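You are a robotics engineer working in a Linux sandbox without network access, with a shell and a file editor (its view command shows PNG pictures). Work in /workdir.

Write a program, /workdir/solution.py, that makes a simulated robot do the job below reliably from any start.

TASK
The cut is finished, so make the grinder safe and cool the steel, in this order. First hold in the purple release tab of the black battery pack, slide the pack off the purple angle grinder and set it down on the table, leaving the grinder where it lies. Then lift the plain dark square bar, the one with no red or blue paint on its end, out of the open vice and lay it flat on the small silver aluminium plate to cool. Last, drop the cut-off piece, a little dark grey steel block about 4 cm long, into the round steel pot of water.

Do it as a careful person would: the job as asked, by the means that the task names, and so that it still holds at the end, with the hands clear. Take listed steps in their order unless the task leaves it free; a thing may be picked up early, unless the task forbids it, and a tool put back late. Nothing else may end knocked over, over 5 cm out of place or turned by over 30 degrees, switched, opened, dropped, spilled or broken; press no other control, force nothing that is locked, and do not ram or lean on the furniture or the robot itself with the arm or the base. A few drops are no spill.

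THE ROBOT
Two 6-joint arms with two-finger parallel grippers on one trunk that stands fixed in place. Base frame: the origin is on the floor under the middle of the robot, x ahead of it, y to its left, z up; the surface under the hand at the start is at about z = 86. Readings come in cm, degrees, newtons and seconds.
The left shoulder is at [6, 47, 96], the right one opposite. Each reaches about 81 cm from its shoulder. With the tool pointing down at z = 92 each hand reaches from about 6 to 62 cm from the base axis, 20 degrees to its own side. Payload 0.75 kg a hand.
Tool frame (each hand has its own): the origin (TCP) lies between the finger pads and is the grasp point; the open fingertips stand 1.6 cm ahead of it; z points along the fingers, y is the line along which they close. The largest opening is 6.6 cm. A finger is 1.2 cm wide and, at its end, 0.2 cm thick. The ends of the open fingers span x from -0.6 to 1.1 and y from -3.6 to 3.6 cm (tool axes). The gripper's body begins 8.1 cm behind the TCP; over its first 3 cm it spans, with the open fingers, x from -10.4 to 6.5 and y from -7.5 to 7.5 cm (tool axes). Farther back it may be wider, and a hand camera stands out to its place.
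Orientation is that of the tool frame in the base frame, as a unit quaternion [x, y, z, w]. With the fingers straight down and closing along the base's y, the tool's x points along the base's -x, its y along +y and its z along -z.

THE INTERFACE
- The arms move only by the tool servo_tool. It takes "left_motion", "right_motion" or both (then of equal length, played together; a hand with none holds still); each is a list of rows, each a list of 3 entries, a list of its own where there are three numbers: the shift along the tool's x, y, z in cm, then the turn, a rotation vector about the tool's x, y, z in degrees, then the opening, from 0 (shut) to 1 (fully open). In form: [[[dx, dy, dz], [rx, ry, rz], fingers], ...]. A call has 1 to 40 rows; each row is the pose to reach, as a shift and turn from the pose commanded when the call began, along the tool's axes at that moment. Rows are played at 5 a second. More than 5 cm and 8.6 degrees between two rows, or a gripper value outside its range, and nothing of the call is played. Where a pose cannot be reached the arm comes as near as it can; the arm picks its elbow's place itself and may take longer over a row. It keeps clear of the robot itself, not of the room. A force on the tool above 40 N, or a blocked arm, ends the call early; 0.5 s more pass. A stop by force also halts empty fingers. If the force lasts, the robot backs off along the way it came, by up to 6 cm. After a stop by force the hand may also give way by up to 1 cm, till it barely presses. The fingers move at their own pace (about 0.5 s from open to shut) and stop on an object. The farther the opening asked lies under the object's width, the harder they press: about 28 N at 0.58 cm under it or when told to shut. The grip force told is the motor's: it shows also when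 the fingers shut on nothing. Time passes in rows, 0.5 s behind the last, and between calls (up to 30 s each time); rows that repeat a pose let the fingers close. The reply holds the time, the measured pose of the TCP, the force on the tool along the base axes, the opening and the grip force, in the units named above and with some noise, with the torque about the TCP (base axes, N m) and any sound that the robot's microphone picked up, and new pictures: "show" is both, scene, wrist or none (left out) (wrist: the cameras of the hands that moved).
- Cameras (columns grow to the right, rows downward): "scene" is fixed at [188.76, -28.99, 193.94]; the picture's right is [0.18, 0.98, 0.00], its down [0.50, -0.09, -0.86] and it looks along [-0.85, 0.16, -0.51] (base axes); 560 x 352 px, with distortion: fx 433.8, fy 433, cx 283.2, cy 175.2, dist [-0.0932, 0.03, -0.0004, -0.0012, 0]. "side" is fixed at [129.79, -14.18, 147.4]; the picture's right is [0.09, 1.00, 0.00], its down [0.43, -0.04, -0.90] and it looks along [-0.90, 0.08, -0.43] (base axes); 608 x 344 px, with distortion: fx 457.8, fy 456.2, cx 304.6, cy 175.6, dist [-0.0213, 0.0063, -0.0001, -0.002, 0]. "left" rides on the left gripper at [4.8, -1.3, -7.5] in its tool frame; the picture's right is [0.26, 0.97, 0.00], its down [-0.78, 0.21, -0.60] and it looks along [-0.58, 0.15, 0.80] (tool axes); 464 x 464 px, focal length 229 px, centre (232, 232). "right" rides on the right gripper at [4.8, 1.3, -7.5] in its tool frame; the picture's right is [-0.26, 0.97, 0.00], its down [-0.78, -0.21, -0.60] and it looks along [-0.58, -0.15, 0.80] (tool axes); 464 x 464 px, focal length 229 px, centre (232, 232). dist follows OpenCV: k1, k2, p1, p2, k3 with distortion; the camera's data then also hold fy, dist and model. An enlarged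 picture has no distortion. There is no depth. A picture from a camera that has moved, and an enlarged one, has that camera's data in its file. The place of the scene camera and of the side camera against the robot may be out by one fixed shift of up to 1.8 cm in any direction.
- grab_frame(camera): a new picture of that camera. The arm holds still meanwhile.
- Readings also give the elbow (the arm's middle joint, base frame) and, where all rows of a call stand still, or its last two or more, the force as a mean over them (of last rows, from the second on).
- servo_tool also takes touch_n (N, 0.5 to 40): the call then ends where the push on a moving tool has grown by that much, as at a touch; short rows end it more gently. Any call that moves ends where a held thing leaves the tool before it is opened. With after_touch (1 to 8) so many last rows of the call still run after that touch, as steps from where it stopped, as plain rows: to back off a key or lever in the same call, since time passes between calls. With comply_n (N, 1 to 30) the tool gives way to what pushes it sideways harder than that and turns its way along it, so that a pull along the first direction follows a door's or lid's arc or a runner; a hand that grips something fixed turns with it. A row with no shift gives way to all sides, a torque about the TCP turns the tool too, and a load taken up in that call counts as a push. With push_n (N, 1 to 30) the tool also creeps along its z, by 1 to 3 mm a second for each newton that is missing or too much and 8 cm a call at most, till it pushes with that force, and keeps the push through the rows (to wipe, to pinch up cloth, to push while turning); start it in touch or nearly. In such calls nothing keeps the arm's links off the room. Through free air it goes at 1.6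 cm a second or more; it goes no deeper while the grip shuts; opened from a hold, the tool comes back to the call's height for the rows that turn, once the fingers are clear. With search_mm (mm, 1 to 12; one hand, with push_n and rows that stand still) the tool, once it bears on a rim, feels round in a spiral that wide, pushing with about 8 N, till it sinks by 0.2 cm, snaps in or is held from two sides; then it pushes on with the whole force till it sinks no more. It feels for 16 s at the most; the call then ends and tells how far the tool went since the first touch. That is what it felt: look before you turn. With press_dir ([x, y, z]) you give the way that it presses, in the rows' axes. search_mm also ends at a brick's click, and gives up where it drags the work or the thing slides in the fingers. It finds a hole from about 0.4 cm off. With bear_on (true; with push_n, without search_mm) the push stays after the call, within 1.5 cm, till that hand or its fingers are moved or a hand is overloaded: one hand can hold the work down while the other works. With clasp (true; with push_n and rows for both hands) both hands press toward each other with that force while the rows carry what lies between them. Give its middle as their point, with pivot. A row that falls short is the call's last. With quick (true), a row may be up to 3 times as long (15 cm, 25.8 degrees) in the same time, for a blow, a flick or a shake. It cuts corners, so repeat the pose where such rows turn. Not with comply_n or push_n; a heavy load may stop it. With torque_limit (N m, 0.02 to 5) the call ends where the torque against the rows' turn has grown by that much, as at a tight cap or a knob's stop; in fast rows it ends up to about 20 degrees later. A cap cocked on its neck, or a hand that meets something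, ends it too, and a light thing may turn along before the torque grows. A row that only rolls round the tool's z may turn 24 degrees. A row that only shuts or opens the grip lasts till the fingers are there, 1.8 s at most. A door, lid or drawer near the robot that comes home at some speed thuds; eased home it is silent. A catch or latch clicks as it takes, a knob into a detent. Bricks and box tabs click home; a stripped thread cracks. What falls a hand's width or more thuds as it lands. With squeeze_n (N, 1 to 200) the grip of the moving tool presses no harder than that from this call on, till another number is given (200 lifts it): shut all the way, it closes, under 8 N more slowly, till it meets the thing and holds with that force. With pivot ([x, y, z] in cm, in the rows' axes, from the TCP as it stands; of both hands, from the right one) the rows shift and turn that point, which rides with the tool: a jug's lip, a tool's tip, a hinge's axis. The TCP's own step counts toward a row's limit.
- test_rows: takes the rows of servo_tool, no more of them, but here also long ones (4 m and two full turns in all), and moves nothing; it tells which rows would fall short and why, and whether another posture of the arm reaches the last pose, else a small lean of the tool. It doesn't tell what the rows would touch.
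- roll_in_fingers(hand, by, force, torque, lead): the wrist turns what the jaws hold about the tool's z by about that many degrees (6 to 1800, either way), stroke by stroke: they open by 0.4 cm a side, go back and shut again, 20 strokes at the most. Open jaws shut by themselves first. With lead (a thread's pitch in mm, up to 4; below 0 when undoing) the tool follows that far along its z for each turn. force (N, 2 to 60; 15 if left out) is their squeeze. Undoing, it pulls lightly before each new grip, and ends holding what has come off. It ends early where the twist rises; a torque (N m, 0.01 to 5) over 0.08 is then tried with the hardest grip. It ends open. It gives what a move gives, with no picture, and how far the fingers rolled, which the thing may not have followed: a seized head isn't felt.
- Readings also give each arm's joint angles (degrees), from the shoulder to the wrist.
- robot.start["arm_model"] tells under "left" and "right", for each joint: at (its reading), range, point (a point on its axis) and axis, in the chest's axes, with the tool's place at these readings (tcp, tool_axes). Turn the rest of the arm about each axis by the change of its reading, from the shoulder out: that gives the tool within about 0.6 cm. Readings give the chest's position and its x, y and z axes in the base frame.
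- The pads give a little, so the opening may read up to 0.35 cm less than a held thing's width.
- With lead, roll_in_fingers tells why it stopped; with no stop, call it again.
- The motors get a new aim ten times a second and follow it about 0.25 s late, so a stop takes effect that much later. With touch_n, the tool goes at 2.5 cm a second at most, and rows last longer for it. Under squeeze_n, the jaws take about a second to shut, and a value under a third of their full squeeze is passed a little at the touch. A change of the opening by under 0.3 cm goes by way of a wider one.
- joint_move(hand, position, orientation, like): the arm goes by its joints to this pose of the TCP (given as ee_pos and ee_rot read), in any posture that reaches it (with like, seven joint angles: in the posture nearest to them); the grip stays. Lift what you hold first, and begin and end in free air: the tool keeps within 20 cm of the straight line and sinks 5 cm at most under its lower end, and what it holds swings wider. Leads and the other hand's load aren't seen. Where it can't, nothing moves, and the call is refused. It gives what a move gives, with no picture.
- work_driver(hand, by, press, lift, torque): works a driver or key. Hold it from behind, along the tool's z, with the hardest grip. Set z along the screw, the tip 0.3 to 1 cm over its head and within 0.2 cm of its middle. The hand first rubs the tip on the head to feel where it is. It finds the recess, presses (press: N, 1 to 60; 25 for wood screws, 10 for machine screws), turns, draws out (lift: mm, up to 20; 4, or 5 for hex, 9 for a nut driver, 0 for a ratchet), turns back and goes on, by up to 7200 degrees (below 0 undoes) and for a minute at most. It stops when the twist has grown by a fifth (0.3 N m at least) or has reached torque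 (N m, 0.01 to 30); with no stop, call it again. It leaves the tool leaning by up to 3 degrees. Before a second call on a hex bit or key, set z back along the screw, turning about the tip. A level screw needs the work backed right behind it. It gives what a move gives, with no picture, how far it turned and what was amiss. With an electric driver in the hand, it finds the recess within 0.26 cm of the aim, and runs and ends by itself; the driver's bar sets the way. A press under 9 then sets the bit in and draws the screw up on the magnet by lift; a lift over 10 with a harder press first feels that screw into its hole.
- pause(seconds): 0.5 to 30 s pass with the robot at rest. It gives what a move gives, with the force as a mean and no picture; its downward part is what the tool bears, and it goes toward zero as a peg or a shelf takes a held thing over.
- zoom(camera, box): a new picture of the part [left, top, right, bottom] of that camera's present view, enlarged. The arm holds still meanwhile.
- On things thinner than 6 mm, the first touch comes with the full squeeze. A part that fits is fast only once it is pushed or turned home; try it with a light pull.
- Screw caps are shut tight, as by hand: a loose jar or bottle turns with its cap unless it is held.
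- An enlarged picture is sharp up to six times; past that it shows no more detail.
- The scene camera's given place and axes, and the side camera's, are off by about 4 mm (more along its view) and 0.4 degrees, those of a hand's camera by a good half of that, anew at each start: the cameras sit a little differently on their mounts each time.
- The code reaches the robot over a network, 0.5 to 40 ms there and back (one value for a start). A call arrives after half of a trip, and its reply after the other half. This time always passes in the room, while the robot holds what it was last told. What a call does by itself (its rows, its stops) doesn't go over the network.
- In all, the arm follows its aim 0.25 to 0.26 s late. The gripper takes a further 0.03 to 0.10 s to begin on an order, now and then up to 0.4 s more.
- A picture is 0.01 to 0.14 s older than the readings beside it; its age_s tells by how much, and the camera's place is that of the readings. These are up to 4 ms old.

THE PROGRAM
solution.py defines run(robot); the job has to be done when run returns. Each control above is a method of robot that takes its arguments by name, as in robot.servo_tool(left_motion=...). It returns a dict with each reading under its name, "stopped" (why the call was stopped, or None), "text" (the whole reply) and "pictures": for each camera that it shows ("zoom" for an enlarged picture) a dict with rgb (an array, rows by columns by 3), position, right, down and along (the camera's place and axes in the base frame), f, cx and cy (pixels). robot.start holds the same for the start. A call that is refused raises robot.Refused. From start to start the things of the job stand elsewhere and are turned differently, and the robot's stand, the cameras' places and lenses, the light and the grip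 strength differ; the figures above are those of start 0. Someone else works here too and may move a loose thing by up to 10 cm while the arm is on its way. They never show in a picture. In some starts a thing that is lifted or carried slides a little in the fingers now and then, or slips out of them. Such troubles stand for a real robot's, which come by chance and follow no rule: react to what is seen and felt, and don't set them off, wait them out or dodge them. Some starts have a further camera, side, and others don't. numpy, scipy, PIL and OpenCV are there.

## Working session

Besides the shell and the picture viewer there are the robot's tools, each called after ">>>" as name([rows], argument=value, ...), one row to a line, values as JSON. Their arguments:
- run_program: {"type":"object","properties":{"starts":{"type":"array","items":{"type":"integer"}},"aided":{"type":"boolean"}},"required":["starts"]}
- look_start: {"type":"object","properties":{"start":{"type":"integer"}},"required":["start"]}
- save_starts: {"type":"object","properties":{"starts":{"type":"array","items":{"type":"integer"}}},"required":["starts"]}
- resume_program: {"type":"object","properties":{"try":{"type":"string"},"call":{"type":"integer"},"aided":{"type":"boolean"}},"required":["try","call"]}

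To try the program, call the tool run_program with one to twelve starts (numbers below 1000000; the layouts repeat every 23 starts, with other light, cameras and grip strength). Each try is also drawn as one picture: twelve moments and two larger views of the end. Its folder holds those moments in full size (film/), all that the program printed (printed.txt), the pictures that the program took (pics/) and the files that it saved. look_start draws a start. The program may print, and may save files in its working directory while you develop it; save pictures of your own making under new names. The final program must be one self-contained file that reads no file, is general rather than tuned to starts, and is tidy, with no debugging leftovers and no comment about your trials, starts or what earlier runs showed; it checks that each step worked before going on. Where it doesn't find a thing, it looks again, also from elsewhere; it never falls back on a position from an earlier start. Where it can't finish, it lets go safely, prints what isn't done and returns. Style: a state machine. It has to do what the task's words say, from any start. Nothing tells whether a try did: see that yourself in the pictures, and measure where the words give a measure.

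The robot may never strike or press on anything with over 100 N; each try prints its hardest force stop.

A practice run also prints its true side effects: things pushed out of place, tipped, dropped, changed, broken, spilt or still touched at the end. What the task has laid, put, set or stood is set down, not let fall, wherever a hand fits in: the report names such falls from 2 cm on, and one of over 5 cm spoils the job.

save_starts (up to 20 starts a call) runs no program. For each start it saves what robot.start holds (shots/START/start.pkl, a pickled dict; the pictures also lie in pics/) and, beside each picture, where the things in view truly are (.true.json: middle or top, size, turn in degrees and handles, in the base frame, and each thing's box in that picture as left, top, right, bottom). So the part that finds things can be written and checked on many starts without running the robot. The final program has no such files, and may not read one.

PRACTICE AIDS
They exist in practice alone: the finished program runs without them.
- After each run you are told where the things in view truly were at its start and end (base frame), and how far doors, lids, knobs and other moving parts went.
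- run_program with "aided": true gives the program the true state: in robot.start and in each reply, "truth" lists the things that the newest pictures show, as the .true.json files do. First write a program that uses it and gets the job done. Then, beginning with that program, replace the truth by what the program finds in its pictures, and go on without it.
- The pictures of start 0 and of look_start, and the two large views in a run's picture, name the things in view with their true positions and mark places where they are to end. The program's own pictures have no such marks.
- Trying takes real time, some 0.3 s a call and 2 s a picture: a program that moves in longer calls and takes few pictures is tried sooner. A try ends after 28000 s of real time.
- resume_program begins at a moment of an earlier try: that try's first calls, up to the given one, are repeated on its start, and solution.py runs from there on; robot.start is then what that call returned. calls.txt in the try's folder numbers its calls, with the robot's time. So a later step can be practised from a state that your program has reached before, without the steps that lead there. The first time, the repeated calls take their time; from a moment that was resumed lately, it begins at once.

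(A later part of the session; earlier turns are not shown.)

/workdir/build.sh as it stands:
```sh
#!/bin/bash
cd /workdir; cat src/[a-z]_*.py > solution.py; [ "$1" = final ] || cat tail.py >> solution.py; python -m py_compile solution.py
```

```bash
cd /workdir && ./build.sh final && md5sum solution.py final_043.py && cat src/a_geom.py src/b_things.py src/d_arm.py
```

```text
51b3ddde49b6e8892116c0e0ea9db0f7  solution.py
51b3ddde49b6e8892116c0e0ea9db0f7  final_043.py
"""Takes the battery pack off the grinder, lays the plain bar on the plate and drops the cut-off piece into the pot.

Things are found by matching the edges of simple models to the pictures. The same fits correct the cameras' places
and the arms' joint readings, so that the hands go to true poses. `Job`, at the end, is the state machine.
"""
from collections import Counter, namedtuple
from functools import lru_cache, partial
from itertools import islice, product
from operator import itemgetter

import cv2
import numpy as np
from scipy.spatial.transform import Rotation

# ---------------------------------------------------------------- geometry (cm, degrees)

X, Y, Z = np.eye(3)
DOWN = np.diag([-1.0, 1.0, -1.0])


def vec(*a):
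    return np.array(a, float)


def unit(v):
    return v / (np.linalg.norm(v, axis=-1, keepdims=True) + 1e-12)


def rot(turn):
    x, y, z = np.radians(turn)
    angle = np.sqrt(x * x + y * y + z * z) + 1e-12
    K = np.array([[0, -z, y], [z, 0, -x], [-y, x, 0]]) / angle
    return np.eye(3) + np.sin(angle) * K + (1 - np.cos(angle)) * K @ K


def rotvec(R):
    return Rotation.from_matrix(R).as_rotvec(degrees=True)


def angle_about(axis, a, b):
    """The turn about `axis` that takes the direction a toward b."""
    return np.degrees(np.arctan2(np.linalg.det([axis, a, b]), a @ b - (a @ axis) * (b @ axis)))


def wrap(angle, period=360.0):
    return (angle + period / 2) % period - period / 2


class Pose:
    """A rigid frame: `pose(points)` maps into the parent, `a @ b` chains, `~a` inverts."""

    def __init__(self, p=(0, 0, 0), R=None):
        self.p = np.array(p, float)
        self.R = np.eye(3) if R is None else np.array(R, float)

    def __call__(self, points):
        return np.asarray(points, float) @ self.R.T + self.p

    def __matmul__(self, other):
        return Pose(self(other.p), self.R @ other.R)

    def __invert__(self):
        return Pose(-self.R.T @ self.p, self.R.T)

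    def moved(self, shift=(0, 0, 0), turn=(0, 0, 0)):
        """Shifted, and turned about its own origin, along the parent's axes."""
        return Pose(self.p + shift, rot(turn) @ self.R)

    @property
    def yaw(self):
        return np.degrees(np.arctan2(self.R[1, 0], self.R[0, 0]))


def placed(x, y, z, yaw):
    return Pose((x, y, z), rot(yaw * Z))


# ---------------------------------------------------------------- shapes

class Box:
    """A box with edges rounded by r. `weight` says how well its edges show (0: it only hides)."""

    # For each of the twelve edges: its direction, and the normals of the two faces that meet there.
    EDGES = np.stack([np.roll(np.eye(3), -k, 0) * vec(1, i, j)[:, None]
                      for k, i, j in product(range(3), (-1, 1), (-1, 1))], 1)

    def __init__(self, x, y, z, r=0.0, weight=1.0):
        self.lo, self.hi = np.array([x, y, z], float).T
        self.r, self.weight = r, weight

    def edges(self, eye, spacing):
        """Runs of points on the edges that face the eye, with the stretch and the weight of each point."""
        (along, a, b), half = self.EDGES, (self.hi - self.lo) / 2 - self.r
        middles, lengths = (self.lo + self.hi) / 2 + (a + b) * half, 2 * along @ half
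        to_eye = eye - middles
        facing = (np.array([a, b]) * to_eye).sum(2) > self.r
        counts = np.clip(np.round(lengths / (spacing * np.linalg.norm(to_eye, axis=1))), 1, 40).astype(int)
        out = unit(np.where(facing.all(0)[:, None], a + b, np.cross(along, to_eye)))
        out = out * np.sign((out * (a + b)).sum(1, keepdims=True))
        weights = self.weight * np.where(facing.all(0), 0.7 if self.r < 0.1 else 0.3, 1)
        edge, k = np.nonzero(np.arange(40) < (counts * facing.any(0))[:, None])
        spans = (along * (lengths / counts)[:, None])[edge]
        yield (middles + self.r * out)[edge] + (k + 0.5 - counts[edge] / 2)[:, None] * spans, spans, weights[edge]

    def corners(self):
        return np.array(list(product(*zip(self.lo, self.hi))))

    def hides(self, eye, points):
        margin = 0.3 * self.r + 0.02
        ray = points - eye
        ray = np.where(np.abs(ray) < 1e-9, 1e-9, ray)
        a, b = (self.lo + margin - eye) / ray, (self.hi - margin - eye) / ray
        near, far = np.minimum(a, b).max(1), np.maximum(a, b).min(1)
        return (near < far) & (near < 1) & (far > 0)

    def distance(self, points):
        q = np.maximum(self.lo - points, points - self.hi)
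        return np.linalg.norm(np.maximum(q, 0), axis=-1) + np.minimum(q.max(-1), 0)


class Cylinder:
    """A cylinder along one of the frame's axes; `rings` are the ends whose outline shows."""

    def __init__(self, axis, centre, span, radius, weight=1.0, rings=(0, 1), sides=True, bore=-np.inf):
        self.k, self.span, self.radius, self.bore = axis, span, radius, bore
        self.weight, self.rings, self.sides = weight, rings, sides
        self.axis = np.eye(3)[axis]
        self.centre = np.insert(vec(*centre), axis, 0.0)

    def edges(self, eye, spacing):
        u, v = np.eye(3)[(self.k + 1) % 3], np.eye(3)[(self.k + 2) % 3]
        to_eye = eye - self.centre
        step = spacing * np.linalg.norm(to_eye - np.mean(self.span) * self.axis)
        n = int(np.clip(2 * np.pi * self.radius / step, 8, 60))
        angle = 2 * np.pi * np.arange(n)[:, None] / n
        radial = np.cos(angle) * u + np.sin(angle) * v
        for end in self.rings:
            points = self.centre + self.span[end] * self.axis + self.radius * radial
            shows = (((eye - points) * radial).sum(1) > 0) | ((eye[self.k] - self.span[end]) * (end - 0.5) > 0)
            yield points[shows], np.cross(self.axis, radial)[shows] * min(2 * np.pi / n, 0.3) * self.radius, self.weight
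        across = to_eye - (to_eye @ self.axis) * self.axis
        cos = self.radius / np.linalg.norm(across)
        if self.sides and cos < 1:
            length = self.span[1] - self.span[0]
            n = int(np.clip(round(length / step), 1, 40))
            s = self.span[0] + (np.arange(n)[:, None] + 0.5) / n * length
            for side in (-1, 1):
                out = cos * unit(across) + side * np.sqrt(1 - cos ** 2) * np.cross(self.axis, unit(across))
                points = self.centre + self.radius * out + s * self.axis
                yield points, np.tile(self.axis * length / n, (n, 1)), self.weight

    def corners(self):
        ring = [rot(turn * self.axis) @ np.roll(self.axis, 1) * self.radius for turn in range(0, 360, 20)]
        return np.array([self.centre + end * self.axis + out for end in self.span for out in ring])

    def hides(self, eye, points):
        ray, start = points - eye, eye - self.centre
        along = np.where(np.abs(ray[:, self.k]) < 1e-9, 1e-9, ray[:, self.k])
        a, b = (self.span[0] + 0.02 - eye[self.k]) / along, (self.span[1] - 0.02 - eye[self.k]) / along
        ray, start = ray * (1 - self.axis), start * (1 - self.axis)
        qa, qb = (ray ** 2).sum(1) + 1e-12, ray @ start
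        root = qb ** 2 - qa * (start @ start - (self.radius - 0.03) ** 2)
        half = np.sqrt(np.maximum(root, 0))
        near = np.maximum(np.minimum(a, b), (-qb - half) / qa)
        far = np.minimum(np.maximum(a, b), (-qb + half) / qa)
        through = [np.linalg.norm(start + t[:, None] * ray, axis=1) < self.bore for t in (near, np.minimum(far, 1))]
        return (root > 0) & (near < far) & (near < 1) & (far > 0) & ~(through[0] & through[1])

    def distance(self, points):
        along, out = points[..., self.k], np.linalg.norm((points - self.centre) * (1 - self.axis), axis=-1)
        q = np.stack([np.maximum(self.bore - out, out - self.radius),
                      np.maximum(self.span[0] - along, along - self.span[1])], -1)
        return np.linalg.norm(np.maximum(q, 0), axis=-1) + np.minimum(q.max(-1), 0)


# ---------------------------------------------------------------- the things (origins under their middles)

TABLE = 86.0
FLOORS = {"grinder": 0.85, "vice": 8.5, "plate": 0.4}       # how high these bear what lies on them
PACK_SEAT = Pose((-14.0, 0, FLOORS["grinder"]))       # the pack on its rails, in the grinder's frame
SEATS = {"grinder": PACK_SEAT, "vice": Pose((-4.1, 0, FLOORS["vice"]), rot(90 * Z))}
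FULCRUM = vec(2.7, 0, 7.57)                           # the top of the grinder's foot, in the seated pack's frame

# What a thing may lie on (None is the table) and how, the likeliest first.
UPRIGHT = Pose()
TOPPLED = (*(Pose((5.25 * side, 0, 2.6), rot(-90 * side * Y)) for side in (1, -1)),
           *(Pose((0, 5.25 * side, 3.55), rot(90 * side * X)) for side in (1, -1)))
PROPPED = (Pose(0.6 * Z, rot(10 * X)), Pose(0.6 * Z, rot(-10 * X)), Pose(0.45 * Z, rot(-10 * Y)))
BEDS = {"pack": [(None, UPRIGHT), ("grinder", UPRIGHT), *((None, rest) for rest in TOPPLED + PROPPED)],
        "bar": [("vice", UPRIGHT), ("plate", UPRIGHT), (None, UPRIGHT), ("vice", Pose(Z))],
        "piece": [(bed, UPRIGHT) for bed in (None, "plate")]}

# `period` is the turn after which a thing looks the same; `step` is the grid on which it is sought;
# `proof` is the share of its edges that pictures must bear out for it to count as found.
Kind = namedtuple("Kind", "parts size period step proof")


def pack_parts(x=0.0, z=0.0):
    """The battery pack: body, grey shoe (toward +x), top of the release tab (toward -x) and lamps."""
    return [Box((x - 2.5, x + 2), (-3.55, 3.55), (z, z + 10.5), 0.5),
            Box((x + 2, x + 2.6), (-3, 3), (z + 0.3, z + 9.8), 0.2),
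            Box((x - 3.17, x - 2.5), (-1.5, 1.5), (z + 10, z + 10.1)),
            *(Box((x - 1, x - 0.48), (y - 0.4, y + 0.4), (z + 10.5, z + 10.57)) for y in (-1.2, 0, 1.2))]


GRINDER = [Box((-11.1, -9), (-3.65, 3.65), (0.05, 8.42), 0.5),
           Box((-16.4, -11.1), (-3.4, 3.4), (0, 0.8), 0.2, 0.5),
           Cylinder(0, (0, 3.55), (-9, -1), 2.7, 1, ()),
           Cylinder(0, (0, 3.55), (1, 9), 3.1, 1, ()),
           Cylinder(2, (13.1, 0), (0, 8), 3.0, 0),
           Cylinder(1, (13.1, 3.3), (-14, -5), 1.4, 0.5, ()),
           Cylinder(2, (13.1, 0), (8.25, 8.45), 6.2, 1, (1,), False),
           Cylinder(2, (13.1, 0), (8.45, 8.5), 4.1, 1, (1,), False)]
VICE = [Box((-9.8, 9.8), (-7.5, 7.5), (0, 1.3), 0.4),
        Box((-9.3, -5.3), (-5, 5), (1.3, 9.35), 0.4),
        Box((-6.1, -5.3), (-5, 5), (8.5, 9.5)),
        Box((-5.3, -2.9), (-5, 5), (1.4, 8.5)),
        Box((-2.3, 0.3), (-5, 5), (8.5, 9.5)),
        Box((0.3, 3.7), (-5, 5), (3.1, 9.4), 0.4),
        Box((-2.9, 9.7), (-4, 4), (1.4, 3)),
        Box((7.7, 9.7), (-2.4, 2.4), (3, 7.4), 0.4),
        Cylinder(0, (0, 5.6), (3.7, 14.5), 0.85, 0.3, ()),
        Cylinder(0, (0, 5.6), (14.5, 16.9), 1.2, 0.5),
        Box((15, 16.5), (-6.5, 6.5), (3.8, 7.4), 0, 0),
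        *(Cylinder(2, (x, y), (1.3, 1.55), 1.05, 1, (1,), False) for x in (-7.3, 6.7) for y in (-6.2, 6.2))]
POT = [Cylinder(2, (0, 0), (0.3, 12.7), 6.2, 0.5, (0,), bore=5.9),
       Cylinder(2, (0, 0), (12.7, 12.9), 6.45, 1, (1,), False, bore=5.9),
       Cylinder(2, (0, 0), (12.9, 12.95), 5.9, 1, (1,), False, bore=5.9)]

KINDS = {"grinder with pack": Kind(GRINDER + pack_parts(*PACK_SEAT.p[::2]), vec(35, 13, 11), 360, 1.5, 0.42),
         "grinder": Kind(GRINDER, vec(35, 13, 9), 360, 1.5, 0.4),
         "pack": Kind(pack_parts(), vec(5.2, 7.1, 10.5), 360, 0.8, 0.55),
         "vice": Kind(VICE, vec(20, 15, 9.5), 360, 1.2, 0.48),
         "pot": Kind(POT, vec(13, 13, 13), 0, 0.8, 0.48),
         "plate": Kind([Box((-7.5, 7.5), (-5, 5), (0, 0.4))], vec(15, 10, 0.4), 180, 0.8, 0.62),
         "bar": Kind([Box((-11, 11), (-0.6, 0.6), (0, 1.2))], vec(22, 1.2, 1.2), 180, 0.6, 0.55),
         "piece": Kind([Box((-2, 2), (-0.6, 0.6), (0, 1.2))], vec(4, 1.2, 1.2), 180, 0.4, 0.48)}


def lump(z0, x0, y0, z1, x1=None, y1=None):
    """The eight corners of a body whose rectangular section changes evenly from z0 to z1."""
    sections = (z0, x0, y0), (z1, x1 or x0, y1 or y0)
    return np.array([(x, y, z) for z, xs, ys in sections for x in xs for y in ys], float)


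def bounds(name):
    x, y, z = KINDS[name].size
    return lump(0, (-x / 2, x / 2), (-y / 2, y / 2), z)


def fill(corners, spacing=1.5):
    """Points spread through a lump."""
    cube = corners.reshape(2, 2, 2, 3)
    for axis in range(3):
        a, b = cube.take([0], axis), cube.take([1], axis)
        count = int(np.linalg.norm(b - a, axis=-1).max() / spacing) + 2
        cube = np.concatenate([a + (b - a) * s for s in np.linspace(0, 1, count)], axis)
    return cube.reshape(-1, 3)


# ---------------------------------------------------------------- an arm

TIPS = 1.6                    # how far the fingertips stand ahead of the TCP
WIDEST = 6.6
EYE = vec(4.8, 0, -7.5)       # about where the hand camera is, in the tool's frame
FINGER_SECTIONS = {TIPS: ((0.6, 0), (0.6, 0.25)), -4.6: ((2.8, 0.4), (1.7, 2.2)), -8.1: ((2.2, -0.3), (2, 2.6))}
FINGER = np.array([(x * side, y, z) for z, section in FINGER_SECTIONS.items() for side in (-1, 1) for x, y in section])
HOUSING = [lump(-8.1, (-2.8, 2.8), (-7.5, 7.5), -11.3),
           lump(-9.4, (-11.1, -6), (-2.2, 2.2), -13.6),
           lump(-11, (-7, 2.8), (-2.6, 2.6), -14),
           lump(-14, (-2.8, 2.8), (-2.8, 2.8), -22),
           lump(-7.3, (2.8, 6.5), (-2.4, 2.4), -10)]


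def fingers(opening):
    """The fingers as lumps in the tool's frame."""
    return [(FINGER[first:first + 8] + opening / 2 * Y) * (1, side, 1) for side in (-1, 1) for first in (0, 4)]


@lru_cache
def hand_points(opening):
    return np.vstack([fill(part, 1) for part in fingers(opening)] + [fill(part, 2) for part in HOUSING])


class Trouble(Exception):
    """A step did not go as planned."""


class Lost(Trouble):
    """A thing was sought everywhere in vain."""


class Arm:
    """Moves one hand to true poses, allowing for the joints' offsets, sag and friction."""

    def __init__(self, robot, side):
        self.robot, self.side = robot, side
        model = robot.start["arm_model"][side]
        chest = Pose(robot.start["chest position"], np.array(robot.start["chest axes"]).T)
        self.used = [i for i, (lo, hi) in enumerate(model["range"]) if hi > lo]
        self.home = np.array(model["at"])[self.used]
        self.limits = np.array(model["range"])[self.used]
        self.points = chest(model["point"])[self.used]
        self.axes = unit(np.array(model["axis"])[self.used] @ chest.R.T)
        self.tool = chest @ Pose(model["tcp"], Rotation.from_matrix(np.array(model["tool_axes"]).T).as_matrix())
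        self.shoulder = self.points[1]
        self.offset = np.zeros(6)         # true joint angles less the readings
        self.opening = WIDEST             # what the fingers are told
        self.load = None                  # the held thing's name, and its pose in the tool's frame
        self.heard = ""
        self.read(robot.start)
        self.goal, self.play = self.q, np.zeros(6)

    def read(self, reply):
        self.q = np.array(reply[self.side + "_joint angles"])[self.used]
        self.width = reply[self.side + "_gripper_width"]

    # ---- kinematics

    def links(self, q):
        frames = [Pose()]
        for axis, point, turn in zip(self.axes, self.points, q - self.home):
            R = rot(axis * turn)
            frames.append(frames[-1] @ Pose(point - R @ point, R))
        return frames

    def fk(self, q):
        return self.links(q)[-1] @ self.tool

    @property
    def pose(self):
        return self.fk(self.q + self.offset)

    def hinges(self, q):
        """Each joint's axis and a point on it."""
        return [(frame.R @ axis, frame(point)) for frame, axis, point in zip(self.links(q), self.axes, self.points)]

    def ik(self, pose, stretch=0.98):
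        """The readings that put the tool truly at `pose`, elbow up; None if there are none."""
        a, (_, shoulder, elbow, _, wrist, _) = self.axes, self.points
        aim = (pose @ ~self.tool)(wrist) - shoulder
        upper, fore = elbow - shoulder, wrist - elbow
        cos = (aim @ aim - upper @ upper - fore @ fore) / (2 * np.linalg.norm(upper) * np.linalg.norm(fore))
        if abs(cos) > stretch:
            return None
        d = np.zeros(6)
        d[0] = angle_about(a[0], np.cross(a[1], Z), aim)
        d[2] = np.degrees(np.arccos(cos)) - angle_about(a[2], upper, fore)
        d[1] = angle_about(a[1], upper + rot(a[2] * d[2]) @ fore, rot(-a[0] * d[0]) @ aim)
        rest = (rot(a[0] * d[0]) @ rot(a[1] * d[1]) @ rot(a[2] * d[2])).T @ pose.R @ self.tool.R.T
        roll = rest @ a[5]
        d[3] = angle_about(a[3], a[5], roll)
        d[4] = angle_about(a[4], a[5], rot(-a[3] * d[3]) @ roll)
        d[5] = angle_about(a[5], a[4], (rot(a[3] * d[3]) @ rot(a[4] * d[4])).T @ rest @ a[4])
        q = wrap(self.home + d - self.offset)
        return q if np.all((q > self.limits[:, 0] + 2) & (q < self.limits[:, 1] - 2)) and q[4] > 10 else None

    def easy_ik(self, pose):
        """As ik, but only for postures that leave room to move about."""
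        q = self.ik(pose, 0.92)
        roomy = q is not None and np.all((q > self.limits[:, 0] + 10) & (q < self.limits[:, 1] - 8))
        return q if roomy and q[4] > 22 and abs(q[3]) < 80 else None

    # ---- its shape

    def limbs(self, q):
        """The upper arm and the forearm as lumps in the base frame."""
        _, (axis, shoulder), (_, elbow), _, (_, wrist), _ = self.hinges(q + self.offset)
        return [Pose(a, np.c_[np.cross(axis, unit(b - a)), axis, unit(b - a)])(
            lump(-3, (-thick, thick), (-thick, thick), np.linalg.norm(b - a) + 3))
            for a, b, thick in ((shoulder, elbow, 5.5), (elbow, wrist, 3.5))]

    def held(self):
        return [self.load[1](bounds(self.load[0]))] if self.load else []

    def body(self, q):
        """Points through the forearm, the hand and its load."""
        hand = np.vstack([hand_points(self.opening)] + [fill(part) for part in self.held()])
        return np.vstack([self.fk(q + self.offset)(hand), fill(self.limbs(q)[1], 5)])

    # ---- motion

    def give(self, q):
        """How far each joint sags at `q`, and how far friction holds it back from there."""
        out = np.linalg.norm((self.links(q)[4](self.points[4]) - self.shoulder)[:2])
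        return vec(0, 0.6 + 0.024 * out, 0.45, 0, 0, 0), vec(0.15, 0.05 + 0.023 * out, 0.48, 0.25, 0.25, 0.2)

    def follow(self, path, free=True, hold=2):
        """Plays joint goals. A `free` move is one through air, so where it ends tells how the joints sag."""
        back = ~self.fk(self.goal - self.give(self.goal)[0] + self.play)
        previous, rows = self.q if free else self.goal, []
        for q in path:
            sag, friction = self.give(q)
            self.play = np.clip(self.play + 10 * (q - previous), -friction, friction)
            step, previous = back @ self.fk(q - sag + self.play), q
            rows.append([step.p.tolist(), rotvec(step.R).tolist(), self.opening / WIDEST])
        reply = self.robot.servo_tool(**{self.side + "_motion": rows + rows[-1:] * hold})
        self.read(reply)
        self.heard += str(reply.get("heard", ""))
        self.goal = self.q if free or reply["stopped"] else path[-1]
        self.play = sag if reply["stopped"] else np.clip(self.play + path[-1] - self.goal, -friction, friction)
        if reply["stopped"]:
            raise Trouble(reply["stopped"])

    def straight(self, start, end, step):
        """Joint goals along the straight line between two poses; None if it leaves the arm's reach."""
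        shift, turn = end.p - start.p, rotvec(end.R @ start.R.T)
        count = min(int(max(np.linalg.norm(shift), np.linalg.norm(turn) / 2.5) / step) + 1, 36)
        path = [self.ik(start.moved(shift * k / count, turn * k / count)) for k in range(1, count + 1)]
        return None if any(q is None for q in path) else path

    def line(self, end, step=1.2, free=True):
        path = self.straight(self.pose if free else self.fk(self.goal + self.offset), end, step)
        if path is None:
            raise Trouble("a pose is out of reach")
        self.follow(path, free)

    def settle(self, pose, within=0.2, tries=3):
        for _ in range(tries):
            if np.linalg.norm(self.pose.p - pose.p) > within:
                self.line(pose)

    def swing(self, corners):
        """Goes by the joints through the given readings."""
        path = [self.q]
        for q in corners:
            start, end = self.fk(path[-1]), self.fk(q)
            count = int(max(np.abs((q - path[-1]) / (2, 2, 3, 4, 4, 5)).max(), np.linalg.norm(end.p - start.p) / 2.2,
                            np.linalg.norm(rotvec(end.R @ start.R.T)) / 5)) + 1
            path += list(np.linspace(path[-1], q, count + 1)[1:])
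        for first in range(1, len(path), 24):
            self.follow(path[first:first + 24])

    def grip(self, opening):
        """Opens or shuts the fingers where the hand is."""
        self.opening = opening
        self.follow([self.goal], free=False, hold=5)

    def lower(self, pose):
        """Goes down past `pose` until something bears the hand up, then stops pressing."""
        self.line(pose.moved(1.0 * Z), 0.5)
        start = self.pose
        for depth in np.arange(0.35, 3, 0.35):
            self.line(start.moved(-depth * Z), free=False)
            if self.pose.p[2] - (start.p[2] - depth) > 0.55:
                return self.follow([self.q])
        raise Trouble("nothing bore the load where it was to be set down")
```

```bash
cd /workdir && cat src/e_world.py src/f_plan.py
```

```text
# ---------------------------------------------------------------- what is known of the scene

class World:
    """A Kalman filter over the things' places, the joints' offsets and the cameras' mounting errors."""

    def __init__(self, arms):
        self.arms = arms
        self.anchors = {}                 # the poses of the things that are known, as they were found
        self.traces = {}                  # the last places of those that are no longer known
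        self.random = np.random.default_rng(0)
        spreads = {name: (1, 1, 1) for name in KINDS}
        spreads.update({camera: (0.35,) * 3 + (0.3,) * 3 for camera in ("scene", "side")})
        for side in arms:
            spreads.update({side: (0.15,) * 3 + (0.2,) * 3, side + " joints": (2, 0.4, 0.5, 4, 1.5, 3.5)})
        ends = np.cumsum([len(spread) for spread in spreads.values()])
        self.slots = {key: slice(end - len(spread), end) for (key, spread), end in zip(spreads.items(), ends)}
        self.x = np.zeros(ends[-1])
        self.P = np.diag(np.concatenate(list(spreads.values())) ** 2.0)
        shared = np.zeros((len(self.x), 3))
        shared[self.slots["scene"]][:3] = shared[self.slots["side"]][:3] = 0.8 * np.eye(3)
        self.P += shared @ shared.T
        self.last_q = {side: arm.q for side, arm in arms.items()}
        for arm in arms.values():         # the readings are off by degrees, but only by millimetres at the fingers
            typical = Pose(arm.shoulder + 41 * X, DOWN)
            rows = np.zeros((3, len(self.x)))
            rows[:, self.slots[arm.side + " joints"]] = np.radians(
                [np.cross(axis, typical.p - point) for axis, point in arm.hinges(arm.ik(typical))]).T
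            self.P = self.narrowed(rows.T @ rows / 0.5 ** 2)

    def narrowed(self, information):
        P = np.linalg.solve(np.eye(len(self.x)) + self.P @ information, self.P)
        return (P + P.T) / 2

    def __contains__(self, name):
        return name in self.anchors

    def __getitem__(self, name):
        if name not in self:
            raise Trouble(f"it is not known where the {name} is")
        x, y, yaw = self.x[self.slots[name]]
        return self.anchors[name].moved((x, y, 0), yaw * Z)

    def put(self, name, pose, spread=0.7):
        slot = self.slots[name]
        self.anchors[name] = pose
        self.x[slot] = self.P[slot, :] = self.P[:, slot] = 0
        self.P[slot, slot] = np.diag([spread, spread, np.degrees(2 * spread / KINDS[name].size[0])]) ** 2

    def forget(self, name):
        if name in self:
            self.traces[name] = self[name].p
            del self.anchors[name]

    def last_place(self, name):
        return self[name].p if name in self else self.traces.get(name)

    def room(self, points, *skip):
        """How near the points come to any known thing but those named, up to 10."""
        gaps = [10.0]
        for name in set(self.anchors) - set(skip):
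            local = (~self[name])(points)
            local = local[np.linalg.norm(local, axis=1) < KINDS[name].size.max() + 10]
            gaps += [part.distance(local).min() for part in KINDS[name].parts if len(local)]
        return min(gaps)

    def doubt(self, arm):
        """How uncertain the hand's orientation still is, in degrees."""
        slot = self.slots[arm.side + " joints"]
        axes = np.array([axis for axis, _ in arm.hinges(arm.q)])
        return np.sqrt(np.trace(axes.T @ self.P[slot, slot] @ axes))

    # ---- from the unknowns to pixels

    def aim(self, view):
        """Gives the view its camera's pose as now estimated."""
        error = self.x[self.slots[view.camera]]
        if view.camera in self.arms:
            arm, offset = self.arms[view.camera], self.x[self.slots[view.camera + " joints"]]
            view.pose = arm.fk(view.q + offset) @ ~arm.fk(view.q) @ view.told @ Pose(error[:3], rot(error[3:]))
        else:
            view.pose = view.told.moved(error[:3], error[3:])

    def marks(self, view, names, pixels, supposed=()):
        """The visible edges of the named things, where they are known or `supposed` to be."""
        self.aim(view)
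        things = {name: self[name] for name in self.anchors} | dict(supposed)
        marks = outline(things, names, view.pose.p, pixels / view.f)
        return only(marks, view.shows(marks.points))

    def jacobian(self, view, marks):
        """How far each mark moves in the picture for a unit of each unknown."""
        speed = np.zeros((len(marks.points), len(self.x), 3))

        def turning(axis, origin):
            return np.radians(np.cross(axis, marks.points - origin))

        axes = view.pose.R.T if view.camera in self.arms else np.eye(3)
        first = self.slots[view.camera].start
        for k, axis in enumerate(axes):
            speed[:, first + k], speed[:, first + 3 + k] = -axis, -turning(axis, view.pose.p)
        if view.camera in self.arms:
            arm, slot = self.arms[view.camera], self.slots[view.camera + " joints"]
            speed[:, slot] = -np.stack([turning(*hinge) for hinge in arm.hinges(view.q + self.x[slot])], 1)
        for owner, name in enumerate(self.anchors):
            own, first = marks.owner == owner, self.slots[name].start
            speed[own, first], speed[own, first + 1] = X, Y
            speed[own, first + 2] = turning(Z, self[name].p)[own] * bool(KINDS[name].period)
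        local, speed = (marks.points - view.pose.p) @ view.pose.R, speed @ view.pose.R
        flow = speed[..., :2] - speed[..., 2:] * (local[:, None, :2] / local[:, None, 2:])
        return (view.f * flow / local[:, None, 2:]).transpose(0, 2, 1)

    # ---- learning from a picture

    def align(self, view, names, prior):
        """Moves the unknowns, within their uncertainty, to where the edges fit the picture best."""
        root = np.linalg.cholesky(self.P)
        for spread in (1.3, 0.3):
            marks = self.marks(view, names, 12)
            if len(marks.points) < 8:
                return
            flow = self.jacobian(view, marks) @ root
            _, sizes, basis = np.linalg.svd(flow.reshape(-1, len(self.x)), full_matrices=False)
            sizes = sizes / np.sqrt(len(flow))
            if sizes[0] * spread < 1.3:
                return
            basis, sizes = basis[sizes > 0.4], sizes[sizes > 0.4]
            flow, so_far = (flow @ basis.T).astype("f4"), basis @ np.linalg.solve(root, self.x - prior)
            places, _, layers, weights = view.strokes(marks)
            weights = np.float32(weights / (weights.sum() + 10))
            best, step = np.zeros((1, len(sizes))), np.full(len(sizes), spread)
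            for blur in view.BLURS[view.BLURS <= sizes[0] * spread][::-1]:
                count = (3000 if len(best) > 1 else 12000) // len(best)
                trials = np.repeat(best, count, 0)
                trials = np.vstack([0 * step, best, trials + step * self.random.normal(size=trials.shape)]).astype("f4")
                cells = (layers + view.index(*(np.float32(places[:, i]) + batch @ flow[:, i].T for i in (0, 1)))
                         for batch in np.array_split(trials, 16))
                rates = np.concatenate([view.evidence(blur, batch) @ weights for batch in cells])
                best = trials[np.argsort(((trials + so_far) ** 2).sum(1) / 250 - rates)[:40]]
                step = np.minimum(0.5 * step, 0.6 * blur / sizes)
            self.x = self.x + root @ (best[0] @ basis)

    def refine(self, view, names, prior):
        """Draws the edges onto the picture's; gives the uncertainty that is left."""
        P = self.P
        for reach in (3, 2, 1.5, 1.2, 1):
            marks = self.marks(view, names, 8)
            if not len(marks.points):
                break
            normals, offsets, sure = view.match(marks, reach)
            weights = view.strokes(marks)[3]
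            weights = weights * sure / (1 + np.bincount(marks.owner, weights) / 25)[marks.owner]
            weights = weights / (0.7 ** 2 + (0.06 * view.f / view.depth(marks.points)) ** 2)
            J = np.einsum("ni,nik->nk", normals, self.jacobian(view, marks))
            P = self.narrowed(J.T @ (J * weights[:, None]))
            self.x = prior + P @ (J.T @ (weights * (offsets + J @ (self.x - prior))))
        return P

    def support(self, views, names, supposed=()):
        """For each named thing in view: the share of its edges that the pictures bear out, and their amount."""
        owners = list(self.anchors | dict(supposed))
        amounts, sums = np.zeros((2, len(owners)))
        for view in views:
            marks = self.marks(view, names, 8, supposed)
            places, _, layers, weights = view.strokes(marks)
            found = view.evidence(1.8, layers + view.index(*places.T))
            np.add.at(amounts, marks.owner, weights)
            np.add.at(sums, marks.owner, weights * found)
        return {name: (total / amount, amount) for name, total, amount in zip(owners, sums, amounts) if amount > 1}

    def share(self, views, name, pose):
        """How well the views bear out a thing at that pose, from 0 to 1."""
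        share, amount = self.support(views, [name], {name: pose}).get(name, (0, 0))
        return share * min(amount / (2 * KINDS[name].size[0]), 1)

    def suspicion(self, views, name, pose):
        """What speaks against a would-be bar or piece: it is inside something, part of something longer, or painted."""
        if name not in ("bar", "piece"):
            return 0.0
        length, _, height = KINDS[name].size
        if self.room(pose(np.linspace(-0.5, 0.5, 20)[:, None] * length * X + height / 2 * Z), name) < -0.3:
            return 0.4
        if name == "piece":
            return max(0.1, *(self.share(views, name, pose @ Pose(x * X)) for x in (-4.6, 4.6))) - 0.1
        for view in views:
            along = (~pose)(self.marks(view, [name], 4, {name: pose}).points)[:, 0]
            for end in (along[along < -8], along[along > 8]):
                if len(end) > 3 and view.colourful(pose(0.95 * end[:, None] * X + height / 2 * Z)).mean() > 0.4:
                    return 1.0
        return 0.0

    def absorb(self, view, names):
        """Learns from those of the named things that one view shows where they were."""
        prior = self.x.copy()
        self.align(view, names, prior)
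        P = self.refine(view, names, prior)
        support = self.support([view], names)
        borne_out = [name for name, (share, _) in support.items() if share > 0.25]
        if not borne_out:
            self.x, P = prior, self.P
        elif len(borne_out) < len(support):
            P = self.refine(view, borne_out, prior)
        self.P = P
        for side, arm in self.arms.items():
            arm.offset = self.x[self.slots[side + " joints"]].copy()

    def admit(self, view):
        """Readies a new picture: blanks the robot out of it and allows for play in the joints."""
        view.q = self.arms[view.camera].q if view.camera in self.arms else None
        self.aim(view)
        for side, arm in self.arms.items():
            own = side == view.camera
            if own:
                travel = min(np.abs(arm.q - self.last_q[side]).max() / 15, 1.0)
                slot, self.last_q[side] = self.slots[side + " joints"], arm.q
                self.P[slot, slot] += (0.1 + travel) * np.diag(vec(0.12, 0.1, 0.1, 0.2, 0.2, 0.2) ** 2)
            shape = fingers(arm.width) + arm.held() + ([] if own else HOUSING)
            for corners in [arm.pose(part) for part in shape] + ([] if own else arm.limbs(arm.q)):
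                view.cover(view.open, fill(corners, 4), 8 if own else 3)

    def uncovered(self, view, *names):
        """The part of a view that neither the robot nor a known thing takes up, but for those named."""
        mask = view.open.copy()
        self.aim(view)
        for other in set(self.anchors) - {"plate", *names}:
            for part in KINDS[other].parts:
                view.cover(mask, self[other](part.corners()), 2)
        return mask

    def search(self, name, on, rest, views, centre, reach, **turned):
        """The likeliest places of a thing that lies on the table, or on the thing named by `on`."""
        masks = [self.uncovered(view, name, on) for view in views]
        return Search(name, rest.moved((TABLE + FLOORS.get(on, 0)) * Z), views, masks).run(centre, reach, **turned)

    def pot_floor(self, view):
        """A map of the pot's floor: how much darker each place shows in the view than what lies round it."""
        pot, line = self["pot"], np.arange(-6.5, 6.6, 0.2)
        floor = vec(*product(line, line, [1.2]))
        self.aim(view)
        inside = np.hypot(*floor.T[:2]) < POT[0].bore
        seen = inside & view.shows(pot(floor)) & ~POT[0].hides((~pot)(view.pose.p), floor)
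        seen = cv2.erode(seen.astype("u1").reshape(len(line), -1), np.ones((3, 3)))
        tone = view.tones[..., 0].take(view.index(*view.project(pot(floor)).T)).reshape(seen.shape)
        dark = cv2.morphologyEx(tone * seen, cv2.MORPH_BLACKHAT, cv2.getStructuringElement(cv2.MORPH_ELLIPSE, (13, 13)))
        return cv2.erode(dark * seen, np.ones((3, 3)))

    def clutter(self, views, patches):
        """For each patch of points on the table: how much edge shows there, from 0 where it is bare to 1."""
        total, count = np.zeros(len(patches)), np.zeros(len(patches))
        for view in views:
            mask, edges = self.uncovered(view), cv2.dilate(view.ridges.max(0), np.ones((5, 5))) > 0.7
            for k, points in enumerate(patches):
                pixels = view.index(*view.project(points).T)
                pixels = pixels[(mask.take(pixels) > 0) & (view.depth(points) > 1)]
                total[k], count[k] = total[k] + edges.take(pixels).sum(), count[k] + len(pixels)
        return (total + 1) / (count + 1)
# ---------------------------------------------------------------- planning

HOVER = 7.0       # how far short of its goal the hand stops for a last look
BARRED = np.inf

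# `hold` is the tool's pose in the frame of the thing; `span` is the thing's width between the fingers.
Grip = namedtuple("Grip", "arm hold span opening")


def pointing(heading, tilt):
    """The fingers down, then tilted toward the hand camera's side and turned about the vertical."""
    return rot(heading * Z) @ rot(tilt * Y) @ DOWN


def raised(pose, by=HOVER):
    return pose.moved(by * Z)


def backed_off(pose, by=HOVER):
    return pose @ Pose(-by * Z)


def likeness(R, poses):
    """How many of the poses are turned about as R is."""
    return sum(max(1 - np.linalg.norm(rotvec(R @ pose.R.T)) / 70, 0) for pose in poses)


class Planner:
    """Chooses poses and ways that keep an arm clear of the table and of the known things."""

    def __init__(self, world):
        self.world = world

    def hand_room(self, poses, opening, *skip):
        """The least room round the hand at these poses; the table counts for all but the fingers."""
        points = hand_points(opening)
        lowest = min(pose(points[points[:, 2] < -7])[:, 2].min() for pose in poses)
        return min(lowest - TABLE - 1.5, self.world.room(np.vstack([pose(points) for pose in poses]), *skip))

    @staticmethod
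    def cheapest(options, penalty):
        """Of (cost, option) pairs, the least sum of cost and penalty, and its option; None if all are barred."""
        least, best = BARRED, None
        for cost, option in sorted(options, key=itemgetter(0)):
            if cost < least:
                cost += penalty(option)
            if cost < least:
                least, best = cost, option
        return least, best

    @staticmethod
    def tightness(room, least, ample):
        return BARRED if room < least else 4 * max(ample - room, 0) / ample

    @staticmethod
    def strain(arm, poses):
        """The penalty for poses that stretch the arm; BARRED if one is beyond its easy reach."""
        postures = [arm.easy_ik(pose) for pose in poses]
        if any(q is None for q in postures):
            return BARRED
        return max(62 - postures[0][2], 0) / 7 + np.abs(postures[0] - arm.q).max() / 300

    def route(self, arm, goal):
        """Joint readings on the way to `goal`; the hand is drawn up at both ends as far as it takes to pass freely."""
        def margins(q):
            points = arm.body(q)
            return vec(self.world.room(points), points[:, 2].min() - TABLE - 8)

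        def spare(a, b, ends, growth):
            """The least margin to spare from a to b; near the `ends` it need only grow from what it is there."""
            way = np.linspace(a, b, int(np.abs(b - a).max() / 3) + 2)
            places = np.array([arm.fk(q).p for q in way])
            needed = [margins(q) - 0.5 + growth * np.linalg.norm(places - arm.fk(q).p, axis=1)[:, None] for q in ends]
            return (np.array([margins(q) for q in way]) - np.minimum(4, np.min(needed, 0))).min()

        def drawn_up(q, by):
            pose = arm.fk(q + arm.offset)
            tops = [arm.ik(raised(pose, by)), arm.ik(backed_off(pose, by)), q - vec(0, 1.4 * by, 0, 0, 0, 0)]
            rated = [(min(spare(q, top, [q], 0), 0), top) for top in tops if top is not None]
            return max(rated, key=itemgetter(0))

        routes = []
        for by in (0, 5, 10, 16, 23, 30):
            (leaving, a), (arriving, b) = (drawn_up(q, by) if by else (0, q) for q in (arm.q, goal))
            routes.append((min(leaving, arriving, spare(a, b, (a, b), vec(0.3, 0.7))), [a, b, goal] if by else [goal]))
            if routes[-1][0] >= 0:
                break
        least, corners = max(routes, key=itemgetter(0))
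        if least < -1.5:
            raise Trouble("there is no clear way for the arm")
        return corners

    def vantage(self, arm, target, used, steepness):
        """A pose from which the hand's camera sees `target`, looking another way than from the poses `used`."""
        options = []
        for heading, tilt, distance in product(range(0, 360, 30), (-40, -20, 0, 20, 40), (29, 34)):
            R = pointing(heading, tilt)
            sight = R @ unit(vec(-0.3, 0, 1))
            pose = Pose(target - distance * sight - R @ EYE, R)
            if -sight[2] > steepness:
                cost = distance / 20 + abs(tilt) / 60 + 3 * likeness(R, used) + self.strain(arm, [pose])
                options.append((cost, pose))

        def penalty(pose):
            points = target + vec(*product((-3, 3), (-3, 3), (0.5,)))
            hidden = np.zeros(len(points), bool)
            for name in self.world.anchors:
                at = self.world[name]
                for part in KINDS[name].parts if np.linalg.norm((at.p - target)[:2]) > 6 else ():
                    hidden |= part.hides((~at)(pose(EYE)), (~at)(points))
            return 3 * hidden.mean() + self.tightness(self.hand_room([pose], WIDEST), 6, 6)

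        return self.cheapest(options, penalty)[1]

    def stick_grip(self, name, arms, slant, delivery, failed):
        """The best grip on the bar or the piece, counting in its `delivery` and shunning poses that `failed` there."""
        length, width, _ = KINDS[name].size
        at, options = self.world[name], []
        failed = [~at @ pose for pose in failed if np.linalg.norm(pose.p - at.p) < length / 2 + 2]
        if length > WIDEST:
            ways = list(product(np.arange(-7, 7.1, 0.5), (0, 180), [width]))
        else:
            ways = [*product((0, -1.2, 1.2), (0, 20, 160, 180, 200, 340), [width]), (0, 90, length), (0, 270, length)]
        for arm, (offset, turn, span), tilt in product(arms, ways, (0, 12, 24, 35, 42, 50, -12, -24, -35, -42, -50)):
            lowest = TIPS * np.cos(np.radians(tilt)) + 0.6 * abs(np.sin(np.radians(tilt)))
            hold = Pose((offset, 0, lowest + (0.25 if at(offset * X)[2] < TABLE + 1 else -0.3)), pointing(turn, tilt))
            cost = 0.6 * abs(offset) + abs(abs(tilt) - slant) / 20 + abs(wrap(turn, 90)) / 12 + (span > width)
            cost += 0.5 * arms.index(arm) + likeness(hold.R, failed)
            cost += self.strain(arm, [at @ hold, backed_off(at @ hold)])
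            options += [(cost + 0.7 * tight, Grip(arm, hold, span, span + 2.2 - tight)) for tight in (0, 1)]
        skip = [name] + ["plate"] * int(at.p[2] > TABLE + 0.2)

        def penalty(grip):
            poses = [backed_off(at @ grip.hold, by) for by in (0, 2, 4.5, HOVER)]
            tightness = self.tightness(self.hand_room(poses, grip.opening, *skip), 0.3, 1.3)
            return tightness if tightness == BARRED else tightness + delivery(grip)[0]

        return self.cheapest(options, penalty)[1]

    def laying(self, grip, views=()):
        """The cost and the tool's pose of laying the bar over the middle of the plate, lengthwise if it can be."""
        plate, turns = self.world["plate"], np.arange(0, 360, 15)
        bars = [plate @ placed(0, 0, FLOORS["plate"], turn) for turn in turns]
        costs = np.abs(wrap(turns, 180)) / 60
        if views:
            patch = fill(lump(0, (-12, 12), (-1.5, 1.5), 0), 1)
            beyond = [bar(patch)[KINDS["plate"].parts[0].distance((~plate @ bar)(patch)) > 1] for bar in bars]
            costs = costs + 6 * self.world.clutter(views, beyond)

        def penalty(bar):
            poses = [raised(bar @ grip.hold, up) for up in (0, HOVER)]
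            strain = self.strain(grip.arm, poses)
            if strain == BARRED:
                return strain
            return (strain + self.tightness(self.world.room(bar(fill(bounds("bar"))), "bar", "plate"), 1, 3.5)
                    + self.tightness(self.hand_room(poses[:1], grip.opening, "bar", "plate"), 0.3, 1.5))

        cost, bar = self.cheapest(zip(costs, bars), penalty)
        return cost, bar and bar @ grip.hold

    def dropping(self, arm, span):
        """The cost and the tool's pose of holding the piece just inside the mouth of the pot."""
        rim = self.world["pot"](KINDS["pot"].size[2] * Z)
        options = [(abs(tilt) / 50 - depth / 3 + 0.6, Pose(rim - depth * Z, pointing(heading, tilt)))
                   for heading, tilt, depth in product(range(0, 360, 30), (-35, -24, -12, 0, 12, 24, 35), (0.3, 1.8))]
        options = [(cost + self.strain(arm, [pose, backed_off(pose)]), pose) for cost, pose in options]
        return self.cheapest(options, lambda pose: self.tightness(self.hand_room([pose], span + 1.2, "piece"), 1, 2))

    def pack_spot(self, grip, seat, views):
        """A bare part of the table, beside the pack's seat on the grinder, where the hand can stand it."""
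        ground = placed(*seat.p[:2], TABLE, seat.yaw)
        spots = [ground @ Pose((x, side * y, 0)) for x in (-2, 1, 4) for y in (11.5, 13.5, 15.5) for side in (-1, 1)]
        patch = fill(lump(0, (-5, 5), (-6, 6), 0), 0.7)
        costs = 15 * self.world.clutter(views, [spot(patch) for spot in spots])
        costs += [np.linalg.norm(spot.p - ground.p) / 10 for spot in spots]

        def penalty(spot):
            poses = [raised(spot @ grip.hold, up) for up in (0, 10)]
            room = min(self.world.room(spot(fill(bounds("pack")))), self.hand_room(poses, WIDEST))
            return self.strain(grip.arm, poses) + self.tightness(room, 1.5, 3.5)

        return self.cheapest(zip(costs, spots), penalty)[1]
```

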